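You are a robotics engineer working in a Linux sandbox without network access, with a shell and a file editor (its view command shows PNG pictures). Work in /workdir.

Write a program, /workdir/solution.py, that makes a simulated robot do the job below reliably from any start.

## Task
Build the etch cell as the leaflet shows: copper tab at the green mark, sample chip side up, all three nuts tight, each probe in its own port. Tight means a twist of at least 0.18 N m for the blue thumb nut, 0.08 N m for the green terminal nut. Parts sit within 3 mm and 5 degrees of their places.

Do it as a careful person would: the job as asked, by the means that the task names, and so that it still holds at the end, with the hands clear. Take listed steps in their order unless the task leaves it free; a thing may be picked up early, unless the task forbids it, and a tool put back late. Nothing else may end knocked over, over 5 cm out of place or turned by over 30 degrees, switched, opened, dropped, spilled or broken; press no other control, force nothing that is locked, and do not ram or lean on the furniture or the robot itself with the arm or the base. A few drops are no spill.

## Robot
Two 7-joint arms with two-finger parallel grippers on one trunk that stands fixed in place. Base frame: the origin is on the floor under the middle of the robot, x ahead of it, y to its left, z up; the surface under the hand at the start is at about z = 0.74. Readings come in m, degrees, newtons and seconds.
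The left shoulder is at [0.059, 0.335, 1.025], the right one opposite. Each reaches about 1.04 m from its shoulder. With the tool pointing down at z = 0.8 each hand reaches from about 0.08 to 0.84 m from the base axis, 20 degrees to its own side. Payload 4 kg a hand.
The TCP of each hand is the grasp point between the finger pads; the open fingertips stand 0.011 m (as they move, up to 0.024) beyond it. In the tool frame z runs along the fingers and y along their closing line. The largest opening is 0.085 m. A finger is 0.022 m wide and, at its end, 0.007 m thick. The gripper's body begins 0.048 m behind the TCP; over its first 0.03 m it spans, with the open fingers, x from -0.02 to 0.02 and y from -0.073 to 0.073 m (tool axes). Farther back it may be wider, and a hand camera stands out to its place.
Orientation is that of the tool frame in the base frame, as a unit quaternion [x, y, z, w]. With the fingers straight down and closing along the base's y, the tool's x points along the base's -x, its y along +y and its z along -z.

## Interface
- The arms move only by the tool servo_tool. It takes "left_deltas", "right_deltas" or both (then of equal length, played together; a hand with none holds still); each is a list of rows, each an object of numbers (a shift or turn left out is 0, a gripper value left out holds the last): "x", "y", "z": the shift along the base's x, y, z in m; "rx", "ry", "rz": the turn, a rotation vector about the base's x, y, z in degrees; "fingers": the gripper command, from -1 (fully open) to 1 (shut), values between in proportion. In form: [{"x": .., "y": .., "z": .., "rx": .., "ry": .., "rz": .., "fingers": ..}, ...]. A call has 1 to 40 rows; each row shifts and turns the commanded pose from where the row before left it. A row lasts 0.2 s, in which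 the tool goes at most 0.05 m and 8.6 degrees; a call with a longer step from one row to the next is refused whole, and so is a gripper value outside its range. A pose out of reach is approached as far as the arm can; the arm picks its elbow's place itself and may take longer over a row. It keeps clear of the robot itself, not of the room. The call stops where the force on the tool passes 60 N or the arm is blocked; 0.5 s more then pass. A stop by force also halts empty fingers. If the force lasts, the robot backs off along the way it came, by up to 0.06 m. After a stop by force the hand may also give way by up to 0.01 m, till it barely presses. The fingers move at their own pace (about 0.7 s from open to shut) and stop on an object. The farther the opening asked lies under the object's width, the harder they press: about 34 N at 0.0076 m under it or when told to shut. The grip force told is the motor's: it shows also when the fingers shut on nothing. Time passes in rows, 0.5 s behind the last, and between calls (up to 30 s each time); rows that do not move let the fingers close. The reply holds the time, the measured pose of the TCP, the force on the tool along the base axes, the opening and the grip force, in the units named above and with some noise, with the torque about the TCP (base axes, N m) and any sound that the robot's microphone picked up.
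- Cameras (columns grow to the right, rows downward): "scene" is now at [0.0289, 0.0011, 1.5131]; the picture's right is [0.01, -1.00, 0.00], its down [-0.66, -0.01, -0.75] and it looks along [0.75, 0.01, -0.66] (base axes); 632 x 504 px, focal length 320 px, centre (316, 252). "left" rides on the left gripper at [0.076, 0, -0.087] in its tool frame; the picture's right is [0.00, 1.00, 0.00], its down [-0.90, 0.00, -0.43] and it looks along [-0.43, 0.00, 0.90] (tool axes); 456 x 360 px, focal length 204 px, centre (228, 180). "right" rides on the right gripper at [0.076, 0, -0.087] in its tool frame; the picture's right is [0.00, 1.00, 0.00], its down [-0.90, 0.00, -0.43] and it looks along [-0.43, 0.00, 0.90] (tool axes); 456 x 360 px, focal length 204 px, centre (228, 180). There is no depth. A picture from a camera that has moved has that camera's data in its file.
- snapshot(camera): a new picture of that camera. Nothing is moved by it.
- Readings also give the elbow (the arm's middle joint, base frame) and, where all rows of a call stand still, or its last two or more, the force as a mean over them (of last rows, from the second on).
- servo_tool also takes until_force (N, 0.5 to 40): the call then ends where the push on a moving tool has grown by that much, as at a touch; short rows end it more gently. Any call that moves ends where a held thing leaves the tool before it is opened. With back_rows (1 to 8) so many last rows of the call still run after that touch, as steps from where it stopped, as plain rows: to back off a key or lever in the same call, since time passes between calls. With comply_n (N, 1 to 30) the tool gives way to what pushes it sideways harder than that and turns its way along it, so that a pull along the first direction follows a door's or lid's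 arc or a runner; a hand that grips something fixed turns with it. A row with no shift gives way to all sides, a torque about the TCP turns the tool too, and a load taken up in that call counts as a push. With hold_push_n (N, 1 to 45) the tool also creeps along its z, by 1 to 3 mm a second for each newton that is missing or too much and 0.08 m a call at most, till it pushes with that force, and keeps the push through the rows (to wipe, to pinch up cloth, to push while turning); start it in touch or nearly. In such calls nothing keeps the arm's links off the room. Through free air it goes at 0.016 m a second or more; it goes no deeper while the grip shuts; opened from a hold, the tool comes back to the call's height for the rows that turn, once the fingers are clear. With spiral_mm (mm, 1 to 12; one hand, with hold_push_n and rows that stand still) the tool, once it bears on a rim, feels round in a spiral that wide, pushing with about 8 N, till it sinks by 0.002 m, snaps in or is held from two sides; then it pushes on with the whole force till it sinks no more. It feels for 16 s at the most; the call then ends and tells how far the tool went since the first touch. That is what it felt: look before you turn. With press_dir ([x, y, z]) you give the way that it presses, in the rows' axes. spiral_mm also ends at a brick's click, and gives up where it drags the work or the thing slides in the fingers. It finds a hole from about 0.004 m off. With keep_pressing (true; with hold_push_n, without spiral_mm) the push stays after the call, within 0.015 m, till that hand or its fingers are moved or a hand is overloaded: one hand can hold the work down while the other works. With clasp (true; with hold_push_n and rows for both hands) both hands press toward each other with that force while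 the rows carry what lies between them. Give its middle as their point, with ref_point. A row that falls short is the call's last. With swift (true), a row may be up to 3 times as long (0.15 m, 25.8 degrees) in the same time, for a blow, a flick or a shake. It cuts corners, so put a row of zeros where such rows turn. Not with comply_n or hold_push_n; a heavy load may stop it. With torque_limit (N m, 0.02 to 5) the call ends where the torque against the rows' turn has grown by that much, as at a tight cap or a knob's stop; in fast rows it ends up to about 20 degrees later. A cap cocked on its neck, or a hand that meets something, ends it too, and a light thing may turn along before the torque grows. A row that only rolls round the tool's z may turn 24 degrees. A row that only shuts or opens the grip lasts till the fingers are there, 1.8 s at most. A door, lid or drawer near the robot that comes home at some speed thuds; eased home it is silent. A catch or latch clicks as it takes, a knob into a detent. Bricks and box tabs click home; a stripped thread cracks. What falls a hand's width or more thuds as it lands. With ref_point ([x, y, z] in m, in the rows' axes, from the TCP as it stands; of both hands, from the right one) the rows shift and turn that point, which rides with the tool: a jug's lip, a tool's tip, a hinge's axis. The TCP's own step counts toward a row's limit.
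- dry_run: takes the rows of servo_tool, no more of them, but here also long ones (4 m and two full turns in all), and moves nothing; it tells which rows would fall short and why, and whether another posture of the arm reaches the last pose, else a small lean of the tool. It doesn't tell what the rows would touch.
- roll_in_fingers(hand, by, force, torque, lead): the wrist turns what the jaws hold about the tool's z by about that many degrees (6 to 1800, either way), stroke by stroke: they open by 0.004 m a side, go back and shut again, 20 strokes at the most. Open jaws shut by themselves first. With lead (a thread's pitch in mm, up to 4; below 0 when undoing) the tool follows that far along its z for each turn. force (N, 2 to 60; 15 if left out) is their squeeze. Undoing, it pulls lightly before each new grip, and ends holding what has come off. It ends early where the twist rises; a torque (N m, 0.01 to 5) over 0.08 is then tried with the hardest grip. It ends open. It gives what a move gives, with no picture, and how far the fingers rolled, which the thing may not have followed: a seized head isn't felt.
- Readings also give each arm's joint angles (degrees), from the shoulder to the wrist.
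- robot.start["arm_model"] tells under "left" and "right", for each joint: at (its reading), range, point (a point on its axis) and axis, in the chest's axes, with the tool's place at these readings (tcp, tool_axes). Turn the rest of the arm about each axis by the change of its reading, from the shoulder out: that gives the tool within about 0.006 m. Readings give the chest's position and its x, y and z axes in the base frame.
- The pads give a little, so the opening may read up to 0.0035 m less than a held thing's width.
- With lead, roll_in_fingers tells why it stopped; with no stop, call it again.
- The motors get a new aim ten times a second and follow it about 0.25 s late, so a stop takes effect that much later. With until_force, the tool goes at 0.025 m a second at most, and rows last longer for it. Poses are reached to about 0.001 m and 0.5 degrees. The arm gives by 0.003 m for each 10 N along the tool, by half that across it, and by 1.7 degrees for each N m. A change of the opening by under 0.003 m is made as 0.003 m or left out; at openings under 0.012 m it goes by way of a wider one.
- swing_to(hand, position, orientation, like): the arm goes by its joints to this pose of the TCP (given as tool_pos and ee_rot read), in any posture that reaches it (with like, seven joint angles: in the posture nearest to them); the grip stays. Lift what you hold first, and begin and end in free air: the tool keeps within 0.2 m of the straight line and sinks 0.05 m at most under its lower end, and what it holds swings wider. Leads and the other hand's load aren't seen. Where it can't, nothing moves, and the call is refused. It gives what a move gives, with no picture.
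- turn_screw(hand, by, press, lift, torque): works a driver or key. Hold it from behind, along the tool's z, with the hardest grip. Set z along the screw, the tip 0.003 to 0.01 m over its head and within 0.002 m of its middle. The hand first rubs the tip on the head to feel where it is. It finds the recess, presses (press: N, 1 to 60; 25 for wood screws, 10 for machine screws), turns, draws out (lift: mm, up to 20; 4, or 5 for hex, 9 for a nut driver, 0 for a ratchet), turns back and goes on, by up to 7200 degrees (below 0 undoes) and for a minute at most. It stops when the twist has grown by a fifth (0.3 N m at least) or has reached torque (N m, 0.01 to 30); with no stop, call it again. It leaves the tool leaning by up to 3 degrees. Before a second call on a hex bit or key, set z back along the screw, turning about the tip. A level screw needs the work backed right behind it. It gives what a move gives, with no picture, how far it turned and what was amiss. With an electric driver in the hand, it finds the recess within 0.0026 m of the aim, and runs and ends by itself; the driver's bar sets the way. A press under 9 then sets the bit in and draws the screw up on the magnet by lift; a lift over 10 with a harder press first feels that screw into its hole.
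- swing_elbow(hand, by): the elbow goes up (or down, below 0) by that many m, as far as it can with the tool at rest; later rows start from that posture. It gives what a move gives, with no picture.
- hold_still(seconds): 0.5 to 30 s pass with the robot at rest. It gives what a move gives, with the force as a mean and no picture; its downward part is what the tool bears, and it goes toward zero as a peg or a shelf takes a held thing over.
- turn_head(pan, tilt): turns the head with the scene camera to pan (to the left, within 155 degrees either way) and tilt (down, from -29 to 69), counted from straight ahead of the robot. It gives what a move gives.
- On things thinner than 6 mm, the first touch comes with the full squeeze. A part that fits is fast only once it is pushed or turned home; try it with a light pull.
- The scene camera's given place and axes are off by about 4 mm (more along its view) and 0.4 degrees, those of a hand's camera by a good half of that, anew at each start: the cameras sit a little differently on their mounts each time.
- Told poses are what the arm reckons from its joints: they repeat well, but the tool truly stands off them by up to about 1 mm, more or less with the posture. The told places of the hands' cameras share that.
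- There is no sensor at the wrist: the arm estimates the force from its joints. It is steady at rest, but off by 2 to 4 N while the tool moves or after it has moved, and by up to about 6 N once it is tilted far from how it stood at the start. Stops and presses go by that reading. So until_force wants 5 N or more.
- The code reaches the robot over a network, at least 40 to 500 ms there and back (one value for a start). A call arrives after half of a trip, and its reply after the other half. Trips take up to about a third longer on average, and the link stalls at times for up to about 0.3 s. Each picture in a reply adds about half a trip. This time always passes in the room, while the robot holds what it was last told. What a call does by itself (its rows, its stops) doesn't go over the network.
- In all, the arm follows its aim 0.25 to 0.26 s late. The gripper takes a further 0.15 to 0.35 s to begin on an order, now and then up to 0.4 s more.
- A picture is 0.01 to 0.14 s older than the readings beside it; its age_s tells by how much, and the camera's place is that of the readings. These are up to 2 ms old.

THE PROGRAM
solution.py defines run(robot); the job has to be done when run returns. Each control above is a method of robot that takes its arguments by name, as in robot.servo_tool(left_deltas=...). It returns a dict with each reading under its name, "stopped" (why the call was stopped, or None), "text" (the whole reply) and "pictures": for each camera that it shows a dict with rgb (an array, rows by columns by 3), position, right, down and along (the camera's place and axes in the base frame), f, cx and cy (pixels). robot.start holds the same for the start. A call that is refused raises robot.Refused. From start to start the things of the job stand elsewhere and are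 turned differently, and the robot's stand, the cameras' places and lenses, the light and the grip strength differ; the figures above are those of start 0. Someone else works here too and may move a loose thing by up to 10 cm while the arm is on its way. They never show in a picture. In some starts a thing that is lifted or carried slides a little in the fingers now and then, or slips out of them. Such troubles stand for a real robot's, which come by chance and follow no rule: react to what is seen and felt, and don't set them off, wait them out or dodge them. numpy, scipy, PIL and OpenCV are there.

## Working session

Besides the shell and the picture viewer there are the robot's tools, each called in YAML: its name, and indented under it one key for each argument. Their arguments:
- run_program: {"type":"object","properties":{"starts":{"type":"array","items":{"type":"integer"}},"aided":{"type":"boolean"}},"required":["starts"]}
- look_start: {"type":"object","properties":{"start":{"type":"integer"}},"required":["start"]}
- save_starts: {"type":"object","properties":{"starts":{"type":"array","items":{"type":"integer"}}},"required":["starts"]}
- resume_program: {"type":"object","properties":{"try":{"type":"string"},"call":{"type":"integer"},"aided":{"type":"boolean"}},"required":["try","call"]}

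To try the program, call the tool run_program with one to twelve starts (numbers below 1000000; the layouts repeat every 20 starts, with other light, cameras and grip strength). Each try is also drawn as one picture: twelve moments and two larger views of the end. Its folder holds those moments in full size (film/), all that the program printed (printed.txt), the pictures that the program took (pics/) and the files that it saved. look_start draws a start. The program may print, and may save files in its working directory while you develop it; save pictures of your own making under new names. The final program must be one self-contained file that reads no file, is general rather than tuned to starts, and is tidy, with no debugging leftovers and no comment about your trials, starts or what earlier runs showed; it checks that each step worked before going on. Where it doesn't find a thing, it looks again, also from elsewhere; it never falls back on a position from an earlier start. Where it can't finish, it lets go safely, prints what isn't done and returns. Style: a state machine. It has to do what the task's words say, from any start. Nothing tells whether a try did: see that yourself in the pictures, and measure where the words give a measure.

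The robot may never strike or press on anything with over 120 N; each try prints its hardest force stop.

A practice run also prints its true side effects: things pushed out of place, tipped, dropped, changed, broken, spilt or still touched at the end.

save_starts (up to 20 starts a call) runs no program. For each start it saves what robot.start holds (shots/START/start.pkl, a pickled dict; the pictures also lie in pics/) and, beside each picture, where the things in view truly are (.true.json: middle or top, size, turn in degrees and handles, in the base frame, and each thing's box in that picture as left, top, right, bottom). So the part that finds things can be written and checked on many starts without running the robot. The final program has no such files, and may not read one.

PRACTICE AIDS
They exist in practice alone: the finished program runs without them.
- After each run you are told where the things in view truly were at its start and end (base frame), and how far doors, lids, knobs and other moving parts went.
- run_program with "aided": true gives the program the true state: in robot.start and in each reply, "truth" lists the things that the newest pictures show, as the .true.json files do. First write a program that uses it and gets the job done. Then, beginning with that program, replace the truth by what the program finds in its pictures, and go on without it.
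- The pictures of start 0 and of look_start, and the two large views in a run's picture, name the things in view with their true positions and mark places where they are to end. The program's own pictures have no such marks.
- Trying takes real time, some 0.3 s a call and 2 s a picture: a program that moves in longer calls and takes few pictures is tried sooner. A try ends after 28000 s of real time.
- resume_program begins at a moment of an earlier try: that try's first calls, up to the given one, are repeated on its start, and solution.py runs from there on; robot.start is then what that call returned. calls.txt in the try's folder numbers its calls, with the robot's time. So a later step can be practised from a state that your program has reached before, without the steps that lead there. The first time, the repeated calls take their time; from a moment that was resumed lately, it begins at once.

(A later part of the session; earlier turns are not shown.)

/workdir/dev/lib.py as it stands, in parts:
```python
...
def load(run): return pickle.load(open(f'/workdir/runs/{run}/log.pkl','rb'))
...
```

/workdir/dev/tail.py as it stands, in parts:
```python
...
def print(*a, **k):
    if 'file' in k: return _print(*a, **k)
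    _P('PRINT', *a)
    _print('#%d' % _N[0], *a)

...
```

```bash
cd /workdir; cat src/a_model.py
```

```text
"""Builds the etch cell that the leaflet shows, with two arms and their hand cameras.

Lengths are in millimetres and angles in degrees; poses are 4 x 4 matrices in the base frame.
A part's own frame lies in the middle of its underside, with x along its length and z up.
"""
import re
from collections import Counter
from dataclasses import dataclass, replace
from enum import Enum, auto
from functools import lru_cache
from itertools import islice, product

import cv2
import numpy as np
from numpy.linalg import inv, norm
from scipy.spatial.transform import Rotation


# ---------------------------------------------------------------------------------------------
# Poses
# ---------------------------------------------------------------------------------------------

UP = np.array([0.0, 0.0, 1.0])


def frame(shift=(0, 0, 0), turn=(0, 0, 0)):
    """The pose with this origin and rotation vector."""
    pose = np.eye(4)
    pose[:3, :3] = cv2.Rodrigues(np.radians(np.asarray(turn, float)))[0]
    pose[:3, 3] = shift
    return pose


def level(position, yaw=0.0):
    return frame(position, (0, 0, yaw))


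def shifted(pose, by):
    return frame(by) @ pose


def raised(pose, by):
    return shifted(pose, by * UP)


def at_height(pose, z):
    return raised(pose, z - pose[2, 3])


def turned(pose, turn, about):
    """The pose turned by a rotation vector of the base frame about a point."""
    return frame(about, turn) @ shifted(pose, -np.asarray(about, float))


def carry(pose, points):
    return np.asarray(points, float) @ pose[:3, :3].T + pose[:3, 3]


def turn_between(start, end):
    return Rotation.from_matrix(end[:3, :3] @ start[:3, :3].T).as_rotvec(degrees=True)


def between(start, end, share):
    """The pose that lies this share of the way from start to end."""
    return shifted(turned(start, share * turn_between(start, end), start[:3, 3]), share * (end - start)[:3, 3])


def turn_onto(start, end):
    """The smallest rotation vector that takes one direction into another."""
    axis = np.cross(start, end)
    if norm(axis) < 1e-9:
        return np.array([0.0 if np.dot(start, end) > 0 else 180.0, 0.0, 0.0])
    return axis / norm(axis) * np.degrees(np.arctan2(norm(axis), np.dot(start, end)))


def bearing(vector):
    return np.degrees(np.arctan2(vector[1], vector[0]))


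def heading(angle):
    return np.array([np.cos(np.radians(angle)), np.sin(np.radians(angle)), 0.0])


def yaw_of(pose):
    return bearing(pose[:3, 0])


def tilt_of(pose):
    return np.degrees(np.arccos(np.clip(pose[2, 2], -1, 1)))


def apart(first, second):
    """The distance of two poses in the table's plane."""
    return norm(first[:2, 3] - second[:2, 3])


def circle(radius, z, count=24):
    angles = np.linspace(0, 2 * np.pi, count, endpoint=False)
    return np.c_[radius * np.cos(angles), radius * np.sin(angles), np.full(count, z)]


# ---------------------------------------------------------------------------------------------
# The kit
# ---------------------------------------------------------------------------------------------

@dataclass(frozen=True)
class Colour:
    """A range of hue (degrees), saturation and value, with soft borders."""
    hue: tuple = (0, 360)
    saturation: tuple = (-1, 2)
    value: tuple = (-1, 2)

    def match(self, hsv):
        def within(x, limits, soft):
            return np.clip(0.5 + np.minimum(x - limits[0], limits[1] - x) / soft, 0, 1)

        match = within(hsv[..., 1], self.saturation, 0.06) * within(hsv[..., 2], self.value, 0.08)
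        half = (self.hue[1] - self.hue[0]) / 2
        if half < 180:
            off = (hsv[..., 0] - self.hue[0] - half + 180) % 360 - 180
            grey = within(hsv[..., 1], (-1, 0.1), 0.06) * (self.saturation[0] < 0)     # greys suit any hue
            match = match * np.maximum(within(off, (-half, half), 6), grey)
        return match

    def paled(self, share):
        """The range widened to take in the colour under glare."""
        return replace(self, saturation=(share * self.saturation[0], self.saturation[1]))

    def bleached(self):
        """What is left of the colour where glare all but blinds the camera."""
        return Colour((self.hue[0] - 20, self.hue[1] + 20), (0.05, 2), (0.92, 2))


@dataclass(frozen=True)
class Box:
    length: float
    width: float
    bottom: float
    top: float
    x: float = 0.0
    y: float = 0.0

    def corners(self):
        return np.array([(self.x + i * self.length / 2, self.y + j * self.width / 2, z)
                         for z in (self.bottom, self.top) for i, j in ((-1, -1), (1, -1), (1, 1), (-1, 1))])

    def outline(self, footed=True):
        return Outline([tuple(c[:2]) for c in self.corners()[[0, 1, 2, 3, 0]]], self.top, self.top - self.bottom, footed)


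@dataclass(frozen=True, eq=False)
class Outline:
    """The edge of a top face, with the face to its left and a wall of some depth under it."""
    path: list
    z: float
    depth: float
    footed: bool = True     # whether the wall's foot stands out against the background


@dataclass(frozen=True, eq=False)
class Slab:
    """A part made of boxes, known by the edges of its top faces. The fingers take it by boxes[0]."""
    name: str
    colour: Colour
    boxes: tuple
    outlines: tuple
    holes: tuple = ()           # x, radius, z and depth of each
    turns: tuple = (0, 180)     # the yaws at which it looks the same

    @property
    def width(self):
        return self.boxes[0].width

    @property
    def height(self):
        return max(box.top for box in self.boxes)

    @lru_cache(maxsize=None)
    def hull(self):
        return np.vstack([box.corners() for box in self.boxes])


@dataclass(frozen=True, eq=False)
class Round:
    """A turned part: a stack of drums. The fingers take it where it is widest."""
    name: str
    colour: Colour
    drums: tuple                # the diameter, bottom and top of each, from below
    bore: float = 0.0           # the diameter of what shows in the middle of its faces

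    @property
    def width(self):
        return max(drum[0] for drum in self.drums)

    @property
    def height(self):
        return self.drums[-1][2]

    @property
    def low(self):
        return min(bottom for diameter, bottom, _ in self.drums if diameter == self.width)

    @property
    def high(self):
        return max(top for diameter, _, top in self.drums if diameter == self.width)

    @property
    def middle(self):
        return (self.low + self.high) / 2

    @property
    def boxes(self):
        return tuple(Box(diameter, diameter, bottom, top) for diameter, bottom, top in self.drums)

    @lru_cache(maxsize=None)
    def hull(self):
        return np.vstack([circle(diameter / 2, z) for diameter, bottom, top in self.drums
                          for z in np.linspace(bottom, top, int((top - bottom) / 12) + 2)])

    def drums_toward(self, z):
        """The drums in the order in which they cover each other for an eye at this height."""
        return sorted(self.drums, key=lambda drum: -max(drum[1] - z, z - drum[2]))


def middle_of(kind, pose):
    return carry(pose, (kind.middle if isinstance(kind, Round) else kind.height / 2) * UP)


def underside(kind, pose):
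    return carry(pose, kind.hull())[:, 2].min()


TABLE_Z = 740.0
STUD_X, STUD_TOP = 86.0, 78.0               # in the base's frame
TERMINAL_Y, TERMINAL_TOP = -58.0, 19.0      # in the copper plate's frame
TRAY_FLOOR, RAIL_TOP = 8.0, 16.0
TIP_GAP = 0.7                               # between the fingertips and what a part lies on


def plate(name, colour, width, thickness, window):
    box = Box(196, width, 0, thickness)
    holes = tuple((x, r, thickness, thickness) for x, r in ((-STUD_X, 4.7), (STUD_X, 4.7), (0, window)))
    return Slab(name, colour, (box,), (box.outline(),), holes)


def tray(name, fittings):
    rims = [Box(4, 300, 0, 11, x=s * 118) for s in (-1, 1)] + [Box(240, 4, 0, 11, y=s * 148) for s in (-1, 1)]
    return Slab(name, Colour((155, 192), (0.15, 0.7), (0.2, 2)), (Box(240, 300, 0, TRAY_FLOOR), *rims, *fittings),
                (Box(240, 300, 0, 11).outline(),))


def probe(name, colour):
    return Round(name, colour, ((5, 0, 44), (14, 44, 68), (3.5, 68, 75)))


BASE = Slab("base", Colour((185, 240), (-1, 0.45), (0.15, 0.68)),
            (Box(230, 150, 0, 20), Box(8, 8, 20, STUD_TOP, x=-STUD_X), Box(8, 8, 20, STUD_TOP, x=STUD_X)),
            (Box(230, 150, 0, 20).outline(),))
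BASE_RGB = np.array([100.0, 113.5, 124.0])
COPPER = Slab("copper plate", Colour((5, 40), (0.36, 2), (0.2, 2)),
              (Box(196, 36, 0, 5), Box(24, 48, 0, 5, y=-42), Box(6, 6, 5, TERMINAL_TOP, y=TERMINAL_Y)),
              (Outline([(-98, -18), (-12, -18), (-12, -66), (12, -66), (12, -18), (98, -18), (98, 18), (-98, 18),
                        (-98, -18)], 5, 5),),
              ((-STUD_X, 4.7, 5, 5), (STUD_X, 4.7, 5, 5)), turns=(0,))
BEIGE = plate("beige sample plate", Colour((30, 62), (0.16, 0.5), (0.4, 2)), 48, 10, 15.7)
SEAL = plate("black seal plate", Colour(saturation=(-1, 0.33), value=(-1, 0.40)), 44, 5, 10)
BODY = Slab("white cell body", Colour(saturation=(-1, 0.15), value=(0.55, 2)),
            (Box(100, 52, 12, 55), Box(196, 52, 0, 12)),
            (Box(100, 52, 12, 55).outline(footed=False),
             Outline([(-44.5, -20), (-44.5, 20), (44.5, 20), (44.5, -20), (-44.5, -20)], 55, 43, footed=False),
             Outline([(50, -26), (98, -26), (98, 26), (50, 26)], 12, 12),
             Outline([(-50, 26), (-98, 26), (-98, -26), (-50, -26)], 12, 12)),
            ((-STUD_X, 4.6, 12, 12), (STUD_X, 4.6, 12, 12)))
PORTS_X = (-34.5, -11.5, 11.5, 34.5)
LID = Slab("grey lid", Colour((170, 290), (-1, 0.24), (0.4, 0.97)),
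           (Box(100, 52, 6, 16), Box(87, 39, 0, 6)), (Box(100, 52, 6, 16).outline(),),
           tuple((x, 3.4, 16, 16) for x in PORTS_X))
OVERTURNED_LID = replace(LID, boxes=(Box(100, 52, 0, 10), Box(87, 39, 10, 16)),
                         outlines=(Box(100, 52, 0, 10).outline(), Box(87, 39, 10, 16).outline(footed=False)))
LID_SIDES = (LID, OVERTURNED_LID)
RACK = Box(170, 26, TRAY_FLOOR, 54, y=122)
RACK_X = (-66, -22, 22, 66)
PLATE_TRAY = tray("plate tray", [Box(8, 230, TRAY_FLOOR, RAIL_TOP, x=s * 54, y=25) for s in (-1, 1)])
CELL_TRAY = tray("cell tray", [RACK])
# The leaflet leans back behind the trays; this is the space that the hands leave to it, in the cell tray's frame.
LEAFLET = Slab("leaflet", Colour(), tuple(Box(440, 200, 0, z + 15, x=-288, y=286 + 0.56 * z) for z in range(0, 270, 15)), ())

GREEN = Colour((100, 153), (0.3, 2), (0.12, 2))
BLUE = Colour((207, 236), (0.36, 2), (0.2, 2))
BRASS = Colour((25, 62), (0.25, 2), (0.3, 2))
JET = Colour(saturation=(-1, 0.35), value=(-1, 0.28))
WARMTH = np.array([1.0, 0.0, -1.0])         # red less blue
CHIP = Round("purple chip sample", Colour((240, 300), (0.16, 2), (0.12, 2)), ((28, 0, 1), (29.8, 1, 9)), 11)
FILLED_WINDOW = Round("chip in its window", CHIP.colour, ((31.4, 0, 10),))
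RING = Round("orange ring", Colour((5, 35), (0.36, 2), (0.25, 2)), ((22, 0, 5),), 9.5)
THUMB_NUT = Round("blue thumb nut", BLUE, ((17, 0, 5), (26.5, 5, 16)), 8)
TERMINAL_NUT = Round("green terminal nut", GREEN, ((14, 0, 5), (21.5, 5, 16)), 6)
NUTS = (THUMB_NUT, TERMINAL_NUT)
RED_PROBE = probe("red probe", Colour((340, 372), (0.4, 2), (0.2, 2)))
BLUE_PROBE = probe("blue probe", BLUE)
BLACK_PROBE = probe("black probe", Colour(saturation=(-1, 0.35), value=(-1, 0.42)))
YELLOW_PROBE = probe("yellow probe", Colour((40, 66), (0.48, 2), (0.3, 2)))
PROBES = (RED_PROBE, BLUE_PROBE, BLACK_PROBE, YELLOW_PROBE)     # from left to right, seen from the green mark


@dataclass(eq=False)
class Thing:
    kind: object
    pose: np.ndarray = None     # None while its place isn't known
    seated: bool = False        # whether it is on the cell, and goes where that goes


@dataclass(frozen=True)
class Thread:
    pitch: float
    length: float               # how far the nut has to be screwed down
    tight: float                # the twist in N m that counts as tight
    twist: float                # and the one to tighten it to


@dataclass(frozen=True, eq=False)
class Step:
    """One line of the leaflet: a kind of part and its seat in the frame of the part that guides it."""
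    kind: object
    host: Slab
    seat: tuple
    entry: float                # how high over its seat the part first meets its guide
    play: float                 # how well it has to be lined up with it
    thread: Thread = None
    drop: float = 0.0           # how high over its seat the fingers have to let go
    lowest_tips: float = TIP_GAP    # how far they have to stay over its underside


def on_studs(kind, x, z, play=1.1, thread=None):
    return Step(kind, BASE, (x, 0, z), STUD_TOP - z, play, thread)


STEPS = (
    on_studs(COPPER, 0, 21),
    on_studs(BEIGE, 0, 26),
    Step(CHIP, BEIGE, (0, 0, 0), 10, 0.5, drop=7, lowest_tips=3.8),
    on_studs(SEAL, 0, 36),
    on_studs(BODY, 0, 41),
    *(on_studs(RING, x, 53) for x in (-STUD_X, STUD_X)),
    *(on_studs(THUMB_NUT, x, 58, 0.7, Thread(1.25, 7.5, 0.18, 0.3)) for x in (-STUD_X, STUD_X)),
    Step(TERMINAL_NUT, COPPER, (0, TERMINAL_Y, 5), TERMINAL_TOP - 5, 0.7, Thread(1.0, 6, 0.08, 0.16)),
    Step(LID, BODY, (0, 0, 49), 6, 0.6, lowest_tips=7.5),
    *(Step(kind, LID, (x, 0, -28), 44, 0.5) for kind, x in zip(PROBES[::-1], PORTS_X[::-1])),
)


# ---------------------------------------------------------------------------------------------
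# The hand
# ---------------------------------------------------------------------------------------------

WIDEST = 85.0
PAD_HALF = 11.0
DOWN = frame(turn=(0, 180, 0))
CAMERA_IN_TOOL = frame((76, 0, -87), (0, -25.5, 0)) @ level((0, 0, 0), 90)


def tool_pose(position, yaw, tilt=0.0):
    """Fingers down, turned about the vertical, then tilted about the closing line (camera side up)."""
    return level(position, yaw) @ DOWN @ frame(turn=(0, tilt, 0))


def fingertip(opening):
    """How far the fingertips stand beyond the TCP; their links swing on an arc."""
    return np.sqrt(57.5 ** 2 - (opening / 2 - 5.5) ** 2) - 33.6


def finger_solids(opening):
    """Convex pieces of the fingers and their links, as (half width, profile in y and z)."""
    y, z = opening / 2, fingertip(opening)
    return [(PAD_HALF, [(y, z), (y + 7, z), (y + 8, z - 38), (y, z - 38)]),
            (8.0, [(y + 7, z - 4), (y + 12, z - 14), (y + 15, z - 40), (y + 7, z - 40)]),
            (19.5, [(y + 1, z - 42), (y + 9, z - 38), (y + 16, z - 46), (24, -85), (5, -78)]),
            (14.0, [(y + 12, z - 42), (y + 32, z - 48), (72, -85), (30, -100), (y + 12, z - 55)])]


def gripper_hulls(opening):
    """The corner points of each convex piece of the gripper that its camera can see."""
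    hulls = [np.array([(x, side * y, z) for x in (-half, half) for y, z in profile])
             for half, profile in finger_solids(opening) for side in (-1, 1)]
    return hulls + [np.array(list(product((-20, 18), (-30, 30), (-52, -80))), float)]


@lru_cache(maxsize=None)
def hand_points(opening):
    """Points on the outside of the fingers, the palm, the camera and the wrist, and a margin for each."""
    pieces = []
    for spacing, (half, profile) in zip((3.5, 8, 6, 8), finger_solids(opening)):
        xs = np.linspace(-half, half, int(2 * half / spacing) + 2)
        edge = np.vstack([np.linspace(start, end, int(norm(np.subtract(end, start)) / (1.6 * spacing)) + 2)[:-1]
                          for start, end in zip(profile, profile[1:] + profile[:1])])
        pieces.append([(x, side * y, z) for y, z in edge for x in xs for side in (-1, 1)])
    pieces += [list(product(np.linspace(-20, 20, 7), np.linspace(-30, 30, 9), (-48,))),
               list(product(np.linspace(45, 85, 5), np.linspace(-45, 45, 7), (-150,))),
               carry(CAMERA_IN_TOOL, list(product((-17, 0, 17), (-17, 0, 17), (-30, -15, 0)))),
               *(circle(radius, z, 20) for radius, z in ((36, -75), (40, -100), (47, -140), (47, -200), (50, -300)))]
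    margins = [0, 0, 1, 1, 2] + [8] * (len(pieces) - 5)
    return np.vstack(pieces), np.repeat(margins, [len(piece) for piece in pieces]).astype(float)
```

```bash
cd /workdir; cat src/d_plan.py; python3 - <<'E'
import json,glob
for f in sorted(glob.glob('shots/200/pics/*.true.json'))[:1]+sorted(glob.glob('shots/200/*.true.json'))[:1]:
    print(f)
for f in glob.glob('shots/200/**/*.true.json',recursive=True):
    d=json.load(open(f))
    for t in (d if isinstance(d,list) else d.get('things',d)):
        if 'chip' in str(t): print(f,t)
E
grep -n snapshot runs/042_start684/calls.txt | sed -n 20,75p | awk '{printf "%s ",$1}' ; ls runs/042_start684/pics | grep png | sort -n | sed -n 20,80p | tr '\n' ' '
```

```text
# ---------------------------------------------------------------------------------------------
# Choosing a grasp
# ---------------------------------------------------------------------------------------------

FINGER_GAP = 5.0        # on each side of a part, with the fingers open round it
CRAMPED_GAP = 3.0       # where there is no room for more
LIFT = 55.0
ANY_PITCH, CAMERA_ABOVE, IN_LINE = range(-180, 180, 5), range(-25, 90, 5), range(1)


def room_among(things, points, padding=0.0):
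    """The smallest gap between the points and the things, each taken as a column that stands on the table."""
    padding = np.broadcast_to(padding, len(points))
    if np.any(points[:, 2] - padding < TABLE_Z + 0.5):
        return 0.0
    room = 20.0
    for thing in things:
        hull = carry(thing.pose, thing.kind.hull())
        near = np.all((points > (*hull.min(axis=0)[:2] - 30, 0)) & (points < hull.max(axis=0) + 30), axis=1)
        if not near.any():
            continue
        if isinstance(thing.kind, Round):
            middle = hull.mean(axis=0)
            gaps = norm((points[near] - middle)[:, :2], axis=1) - norm((hull - middle)[:, :2], axis=1).max()
            columns = [(gaps, points[near, 2] - hull[:, 2].max())]
        else:
            x, y, z = carry(inv(thing.pose), points[near]).T
            columns = [(np.hypot((abs(x - box.x) - box.length / 2).clip(0), (abs(y - box.y) - box.width / 2).clip(0)),
                        z - box.top) for box in thing.kind.boxes]
        for gaps, heights in columns:
            room = np.min((gaps - padding[near])[heights - padding[near] < 0.5], initial=room)
    return room


def hand_room(things, tool, width, gap=FINGER_GAP):
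    """The room that the hand has there, with the fingers shut on this width or open round it."""
    return min(room_among(things, carry(tool, points), padding) for points, padding in map(hand_points, (width, width + 2 * gap)))


def part_room(things, kind, pose):
    """The room round a part that rests at this pose."""
    points = carry(pose, kind.hull() if isinstance(kind, Round) else edge_samples(kind)[0])
    points[:, 2] = points[:, 2].clip(min=underside(kind, pose) + 2)
    return room_among(things, points)


@dataclass
class Plan:
    hand: Hand
    grip: np.ndarray    # the tool's pose in the part's frame
    start: np.ndarray   # the part's pose as it is taken
    goal: np.ndarray    # and as it is let go
    gap: float          # between each open finger and the part


@dataclass(eq=False)
class Target:
    """Where a part may be put."""
    poses: list
    entry: float = 0.0
    lowest_tips: float = TIP_GAP    # over the part's lowest point
    pitches: range = ANY_PITCH      # of the tool against a round part's axis; over 0 the camera is on the upper side


def stances(hand, poses, grip, lift):
    """Those of the part's poses at which the arm can hold it by this grip, each with a cost, the best first."""
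    result = []
    for pose in poses:
        tool = pose @ grip
        if tool[2, 2] > -0.33:
            continue
        lean, roll = hand.attitude(tool)
        reach = norm(hand.arm(raised(tool, lift)))
        outward = -tool[:3, 2] @ heading(bearing(hand.arm(tool)))
        if 300 < reach < REACH and 20 < roll < 270 and outward < 0.5:
            leaning = norm(lean) / 10 + (max(norm(lean) - 45, 0) / 12) ** 2 + 4 * max(outward, 0)
            result.append((leaning + (abs(roll - 110) / 70) ** 2 + max(reach - 695, 0) / 10, pose))
    return sorted(result, key=lambda stance: stance[0])


def grip_band(kind):
    """The middle and the half height of the band of the part's side that the fingers may take."""
    low, high = (kind.low, kind.high) if isinstance(kind, Round) else (kind.boxes[0].bottom, kind.boxes[0].top)
    half = min(high - low, 20) / 2
    return high - half, half


def grips(kind, target):
    """Grips that have the edge of the fingertips at the middle of the band, each with a cost."""
    middle, _ = grip_band(kind)
    if isinstance(kind, Round):
        sites, pitches = [(0, 0)], target.pitches
    else:
        sites = product((-27, 27) if kind is COPPER else (-24, -12, 0, 12, 24), (0, 180))
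        pitches = range(-65, 66, 5) if kind is OVERTURNED_LID else np.arange(-25, 25.1, 2.5)
    for (x, yaw), pitch in product(sites, pitches):
        yield abs(x) / 10, tool_pose((x, 0, middle), yaw, pitch) @ frame((0, 0, -fingertip(kind.width)))


def deepest(kind, pose, grip, lowest_tips):
    """How much deeper the grip can be before the fingertips come too near to what the part rests on."""
    tool = pose @ grip
    tips = carry(tool, [(x, 0, fingertip(kind.width)) for x in (-PAD_HALF, PAD_HALF)])
    return (tips[:, 2].min() - underside(kind, pose) - lowest_tips) / -tool[2, 2]


def overlap(kind, grip):
    """Over what height the pads bear on the part's side."""
    middle, half = grip_band(kind)
    tips = carry(grip, (0, 0, fingertip(kind.width)))
    xs = (0,) if isinstance(kind, Round) else tips[0] + np.linspace(-9, 9, 7)
    x, _, z = carry(inv(grip), [(x, 0, middle + z) for x in xs for z in np.linspace(-half, half, 81)]).T
    return 2 * half * np.mean((abs(x) < PAD_HALF - 1.5) & (z < fingertip(kind.width)))


def roomiest(options, grip, kind, things, gap=FINGER_GAP):
    """The cheapest of the stances in which the hand has room, with its cost."""
    best = (np.inf, None)
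    for cost, pose in options:
        if cost >= best[0]:
            break
        room = hand_room(things, pose @ grip, kind.width, gap)
        if isinstance(kind, Slab):
            points, padding = hand_points(kind.width + 2 * gap)
            room = min(room, 2 * room_among([Thing(kind, pose)], carry(pose @ grip, points), padding))
        if room > 0.5:
            best = min(best, (cost + 0.6 * max(8 - room, 0) + 8 * max(1.8 - room, 0), pose), key=lambda stance: stance[0])
    return best


def plan_moves(thing, target, hands, obstacles, gap=FINGER_GAP):
    """Ways for one hand to take the thing to the target, the best first."""
    kind = thing.kind
    starts = [thing.pose] if isinstance(kind, Slab) else spun(thing.pose)
    shifts = (0,) if isinstance(kind, Slab) or target.pitches == IN_LINE else (0, -3, 3, -5, 5, -7, 7)
    options = []
    for hand, (grip_cost, shallow) in product(hands, list(grips(kind, target))):
        picks = stances(hand, starts, shallow, LIFT)
        places = picks and stances(hand, target.poses, shallow, target.entry + 15)
        for shift in shifts if places else ():
            grip = shallow @ frame((shift, 0, 0))
            depth = min(grip_band(kind)[1], deepest(kind, picks[0][1], grip, TIP_GAP),
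                        deepest(kind, places[0][1], grip, target.lowest_tips))
            for less in (0, 2, 4):
                deep = grip @ frame((0, 0, depth - less))
                bearing_height = overlap(kind, deep)
                if bearing_height > 1.9:
                    cost = grip_cost + abs(shift) / 3 + less / 2 + 20 / bearing_height
                    options.append((cost + picks[0][0] + places[0][0], cost, hand, deep, picks, places))
    found = []
    for bound, cost, hand, grip, picks, places in sorted(options, key=lambda option: option[0]):
        while found and found[0][0] <= bound:
            yield found.pop(0)[1]
        pick_cost, start = roomiest(picks, grip, kind, obstacles, gap)
        place_cost, goal = roomiest(places if start is not None else (), grip, kind, obstacles)
        if goal is not None:
            found.append((cost + pick_cost + place_cost, Plan(hand, grip, start, goal, gap)))
            found.sort(key=lambda entry: entry[0])
    yield from (plan for _, plan in found)


def drag_shifts(thing, obstacles, length, enough):
    """Shifts of the thing by this length, the best first: away from other things till it has enough room, then toward the robot."""
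    def merit(shift):
        rooms = [part_room(obstacles, thing.kind, shifted(thing.pose, share * shift)) for share in (0.25, 0.5, 1)]
        return np.minimum(rooms, enough).sum() - 0.2 * norm((thing.pose[:3, 3] + shift)[:2] - (450, 0))

    return sorted((length * heading(way) for way in range(0, 360, 15)), key=merit, reverse=True)


def plan_drags(thing, shifts, hands, obstacles):
    """Ways to draw the thing along under the shut fingertips: a hand, its pose on the thing, and one of the shifts."""
    kind, pose = thing.kind, thing.pose
    if isinstance(kind, Round):
        top = carry(pose, [circle(kind.width / 2, z) for z in (kind.low, kind.high)])[..., 2].max()
        spots = [(*middle_of(kind, pose)[:2], top)]
    else:
        spots = carry(pose, [(x, 0, kind.boxes[0].top) for x in (-24, 24)])
    places = [place for spot in spots for place in spun(level(spot))]
    options = []
    for pitch, roll, x, y in product(range(-30, 31, 15), range(-30, 31, 15), (-8, 0, 8), (-5, 0, 5)):
        grip = DOWN @ frame(turn=(roll, pitch, 0)) @ frame((-x, -y, -fingertip(0)))
        corners = carry(grip, list(product((-PAD_HALF, PAD_HALF), (-7, 7), (fingertip(0),))))
        if corners[:, 2].min() > -1.6:      # the point x, y of the fingertips is all but their lowest
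            options += [(cost + np.hypot(x, y) / 8, hand, place @ grip)
                        for hand in hands for cost, place in stances(hand, places, grip, LIFT)]
    options.sort(key=lambda option: option[0])
    for shift, (_, hand, tool) in product(shifts, options):
        if all(hand_room(obstacles, shifted(tool, share * shift), 0, 0) > 1 for share in (0, 0.5, 1)):
            yield hand, tool, shift


def spun(pose):
    """The poses in which a round part looks the same; in finer steps if it lies, for the hand then leans by them."""
    return [pose @ level((0, 0, 0), yaw) for yaw in np.arange(0, 360, 7.5 if abs(pose[2, 2]) < 0.5 else 15)]


def tipping(kind, flat, lean):
    """The poses in which a slab stands on one end, turned so far from lying flat that it tips over onto its other side."""
    poses = [flat @ level((0, 0, 0), way) @ frame(turn=(0, end * lean, 0)) for way in range(0, 360, 15) for end in (-1, 1)]
    return [raised(pose, flat[2, 3] - underside(kind, pose)) for pose in poses]


def free_spot(base, obstacles, radius):
    """A place on the bare table in front of the base, for both hands."""
    def merit(spot):
        ring = np.vstack([circle(r, TABLE_Z + 1) for r in np.arange(0, radius + 1, 15)]) + (*spot, 0)
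        return 20 * room_among(obstacles, ring) - norm(spot - base[:2, 3]) - abs(spot[1]) / 2

    return max((np.array(spot, float) for spot in product(range(370, 500, 20), range(-180, 181, 30))), key=merit)
shots/200/pics/000_left.true.json
shots/200/pics/000_scene.true.json {'name': 'purple chip sample', 'centre': [0.525, 0.155, 0.753], 'size': [0.03, 0.03, 0.01], 'yaw': -90.0, 'tilt': 0, 'foot_top_z': [0.748, 0.758], 'box': [243, 319, 254, 330]}
shots/200/pics/000_right.true.json {'name': 'purple chip sample', 'centre': [0.525, 0.155, 0.753], 'size': [0.03, 0.03, 0.01], 'yaw': -90.0, 'tilt': 0, 'foot_top_z': [0.748, 0.758], 'box': [444, 146, 456, 164]}
shots/200/pics/000_left.true.json {'name': 'purple chip sample', 'centre': [0.525, 0.155, 0.753], 'size': [0.03, 0.03, 0.01], 'yaw': -90.0, 'tilt': 0, 'foot_top_z': [0.748, 0.758], 'box': [230, 160, 245, 175]}
74:74 77:77 80:80 83:83 86:86 95:95 98:98 102:102 105:105 110:110 116:116 119:119 122:122 125:125 134:134 137:137 141:141 144:144 149:149 155:155 158:158 161:161 164:164 172:172 175:175 179:179 182:182 187:187 193:193 196:196 199:199 202:202 211:211 214:214 219:219 222:222 227:227 233:233 236:236 239:239 242:242 251:251 254:254 258:258 261:261 266:266 272:272 276:276 279:279 282:282 291:291 294:294 298:298 301:301 306:306 312:312 075_left.png 079_left.png 084_left.png 091_left.png 095_left.png 098_left.png 101_left.png 105_left.png 115_left.png 119_left.png 123_left.png 127_left.png 132_left.png 139_left.png 142_left.png 146_left.png 149_left.png 159_left.png 162_left.png 167_left.png 170_left.png 175_left.png 182_left.png 185_left.png 189_left.png 192_left.png 201_left.png 204_left.png 208_left.png 212_left.png 217_left.png 223_left.png 227_left.png 230_left.png 233_left.png 243_left.png 246_left.png 252_right.png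 255_right.png 260_right.png 266_right.png 270_right.png 273_right.png 276_right.png 285_right.png 289_right.png 293_right.png 296_right.png 301_right.png 308_right.png 312_right.png 315_right.png 318_right.png 328_right.png 331_right.png 335_right.png 339_right.png 344_right.png 350_right.png 353_right.png 356_right.png 
```

```bash
cd /workdir; python3 - <<'E'
from PIL import Image, ImageDraw
fs='139 142 146 149 159 162 167 170 175 182 185 189'.split()
o=Image.new('RGB',(456*4,360*3))
for i,f in enumerate(fs):
    im=Image.open(f'runs/042_start684/pics/{f}_left.png').convert('RGB'); ImageDraw.Draw(im).text((4,4),f,fill=(255,0,0))
    o.paste(im,((i%4)*456,(i//4)*360))
o.save('pics/a.png')
E
ls pics | head -50
```

```text
a.png
all_scene.png
b.png
m.png
m2.png
s0.png
```

View /workdir/pics/a.png

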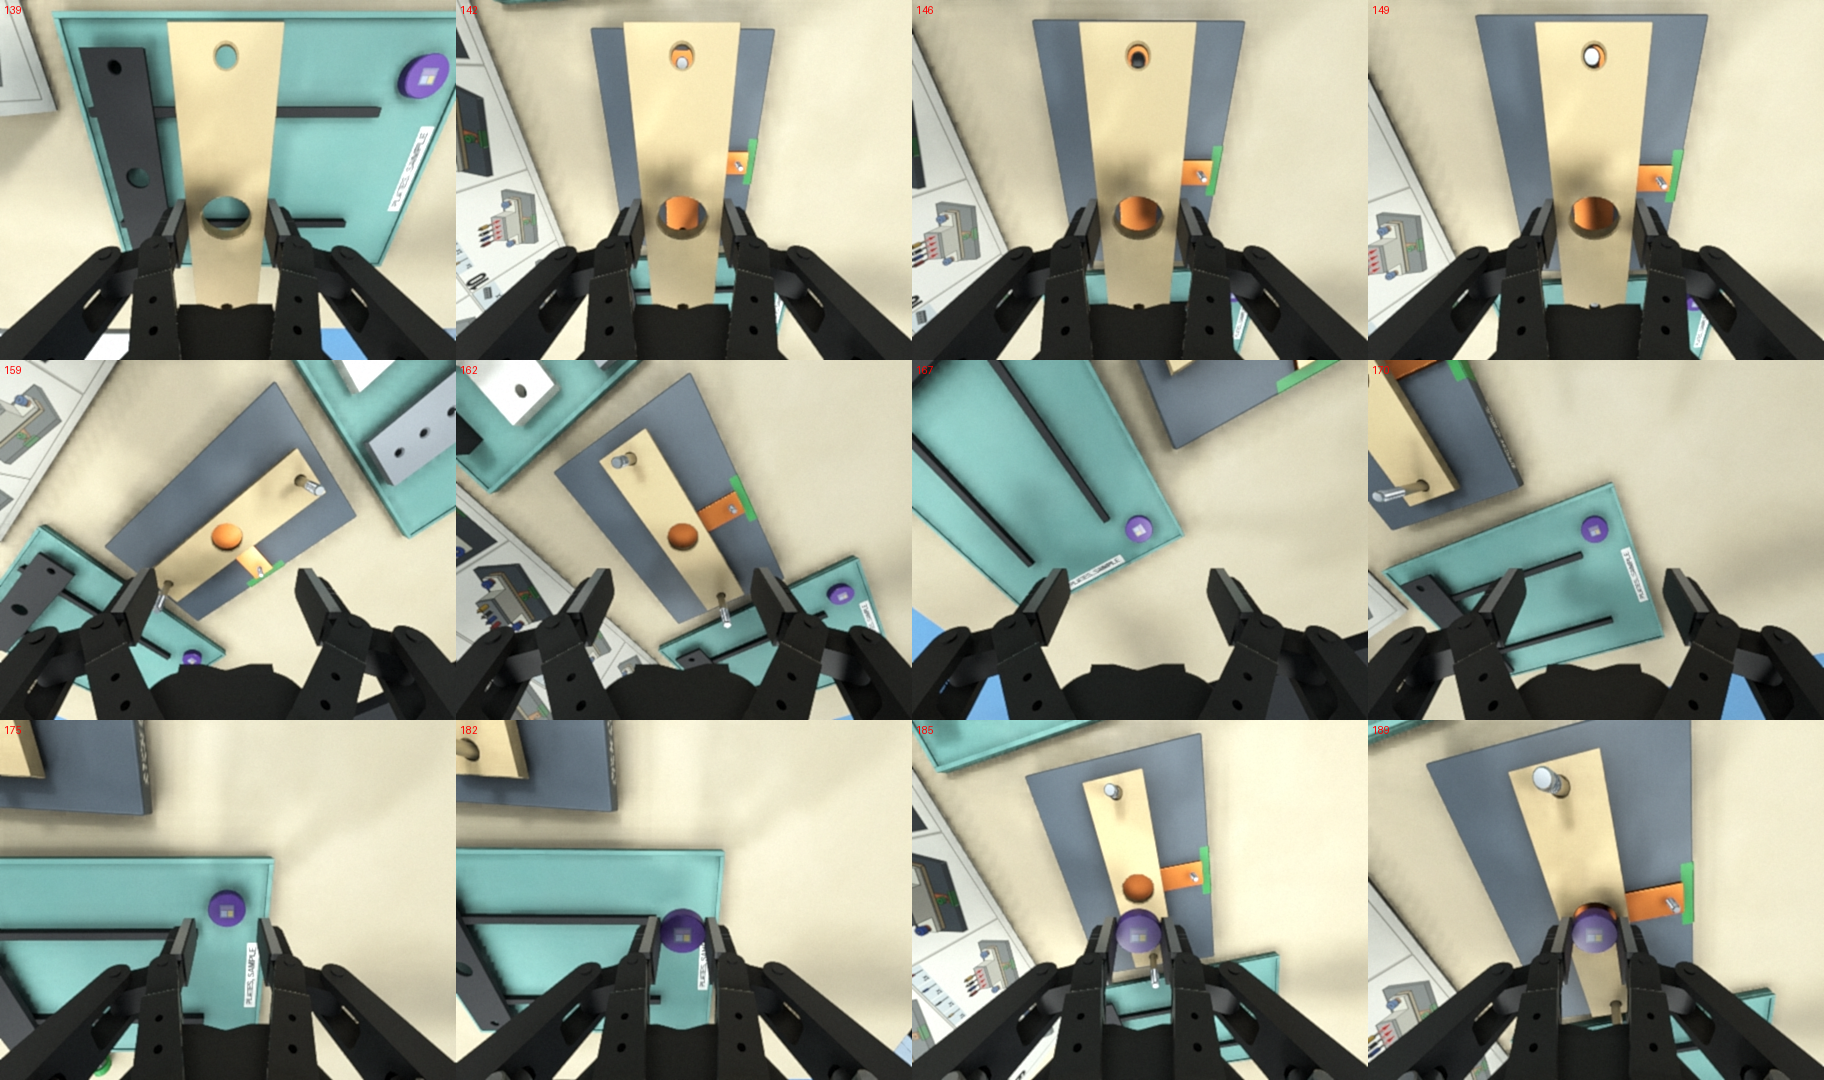

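```bash
cd /workdir; ls dev; ls runs | head -30 | tr '\n' ' '; python3 - <<'E'
from PIL import Image, ImageDraw
o=Image.new('RGB',(1600,400))
for i,(f,c) in enumerate((('175',(227,189)),('182',(227,211)),('189',(227,211)),('201',None))):
    im=Image.open(f'runs/042_start684/pics/{f}_left.png').convert('RGB')
    if c is None: c=(228,180)
    o.paste(im.crop((c[0]-30,c[1]-30,c[0]+30,c[1]+30)).resize((400,400),Image.BICUBIC),(i*400,0))
o.save('pics/a.png')
E
```

```text
bl.pkl
bp.py
bp2.py
build.sh
bx.py
cal.pkl
cell_all.py
cfg.json
cols.py
core.py
crop.py
crop2.py
drops.py
e10.py
e11.py
e12.py
e13.py
e14.py
e6.py
e7.py
e8.py
e9.py
ed.py
fallen.pkl
firstl.py
geo.py
geo2.py
grip.py
land.py
leaf.py
lg.sh
lib.py
lp.pkl
lp.py
lp2.py
lp3.py
lp4.py
meas.py
mock.py
mont.py
new_fit.py
ol.py
p1.py
p2.py
p3.py
p4.py
p5.py
p6.py
p7.py
pads.py
refit.py
res.sh
rr.py
scat.py
scr.py
show.py
slabs.py
slides.py
t1.py
t10.py
t11.py
t12.py
t13.py
t14.py
t15.py
t16.py
t17.py
t18.py
t19.py
t2.py
t20.py
t21.py
t22.py
t23.py
t24.py
t25.py
t26.py
t27.py
t28.py
t29.py
t3.py
t30.py
t31.py
t32.py
t33.py
t4.py
t40.py
t41.py
t42.py
t43.py
t44.py
t45.py
t46.py
t5.py
t6.py
t7.py
t8.py
t9.py
tail.py
tl.py
tp.py
trk.py
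tsurv.py
tv.py
tw.py
wb.pkl
wb.py
wb2.py
wb3.py
zoom.py
002_start6 003_start0 004_start2 004_start7 005_start6 006_start0 007_start2 008_start2 009_start2 010_start2 011_start2 012_start2 013_start2 014_start2 015_start2 016_start2 017_start2 018_start20 018_start21 018_start22 018_start23 018_start25 018_start26 018_start35 018_start39 019_start101 019_start104 019_start105 019_start106 019_start108 
```

View /workdir/pics/a.png

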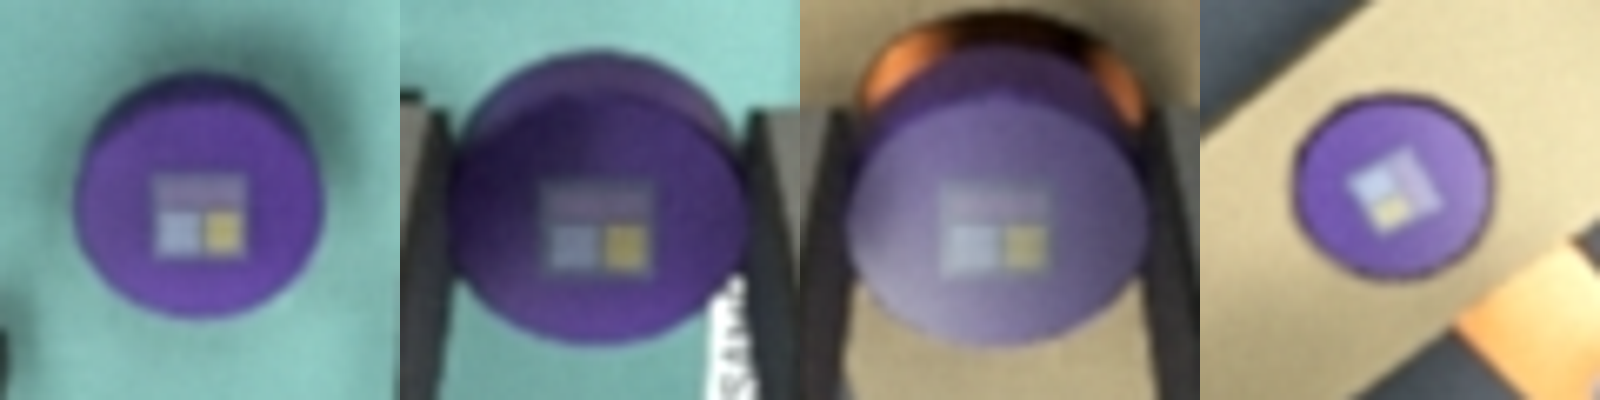

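```bash
cd /workdir; cat dev/leaf.py; ls runs | head -3; ls -d runs/00* ; ls runs/001*/pics 2>/dev/null | head -30; ls runs/002_start6/pics | grep png | head -40 | tr '\n' ' '
```

```text
import pickle, numpy as np
s=pickle.load(open('shots/0/start.pkl','rb'))
p=s['pictures']['scene']
def ray(p,u,v):
    d=p['along']+p['right']*(u-p['cx'])/p['f']+p['down']*(v-p['cy'])/p['f']
    return d
for u,v in [(263,266),(384,266),(240,272),(400,272)]:
    d=ray(p,u,v); t=(0.74-p['position'][2])/d[2]; print(p['position']+t*d)
for x in (0.85,0.9,0.95):
  for u,v in [(260,177),(388,177)]:
    d=ray(p,u,v); t=(x-p['position'][0])/d[0]; print(p['position']+t*d)
002_start6
003_start0
004_start2
runs/002_start6
runs/003_start0
runs/004_start2
runs/004_start7
runs/005_start6
runs/006_start0
runs/007_start2
runs/008_start2
runs/009_start2
000_scene.png 
```

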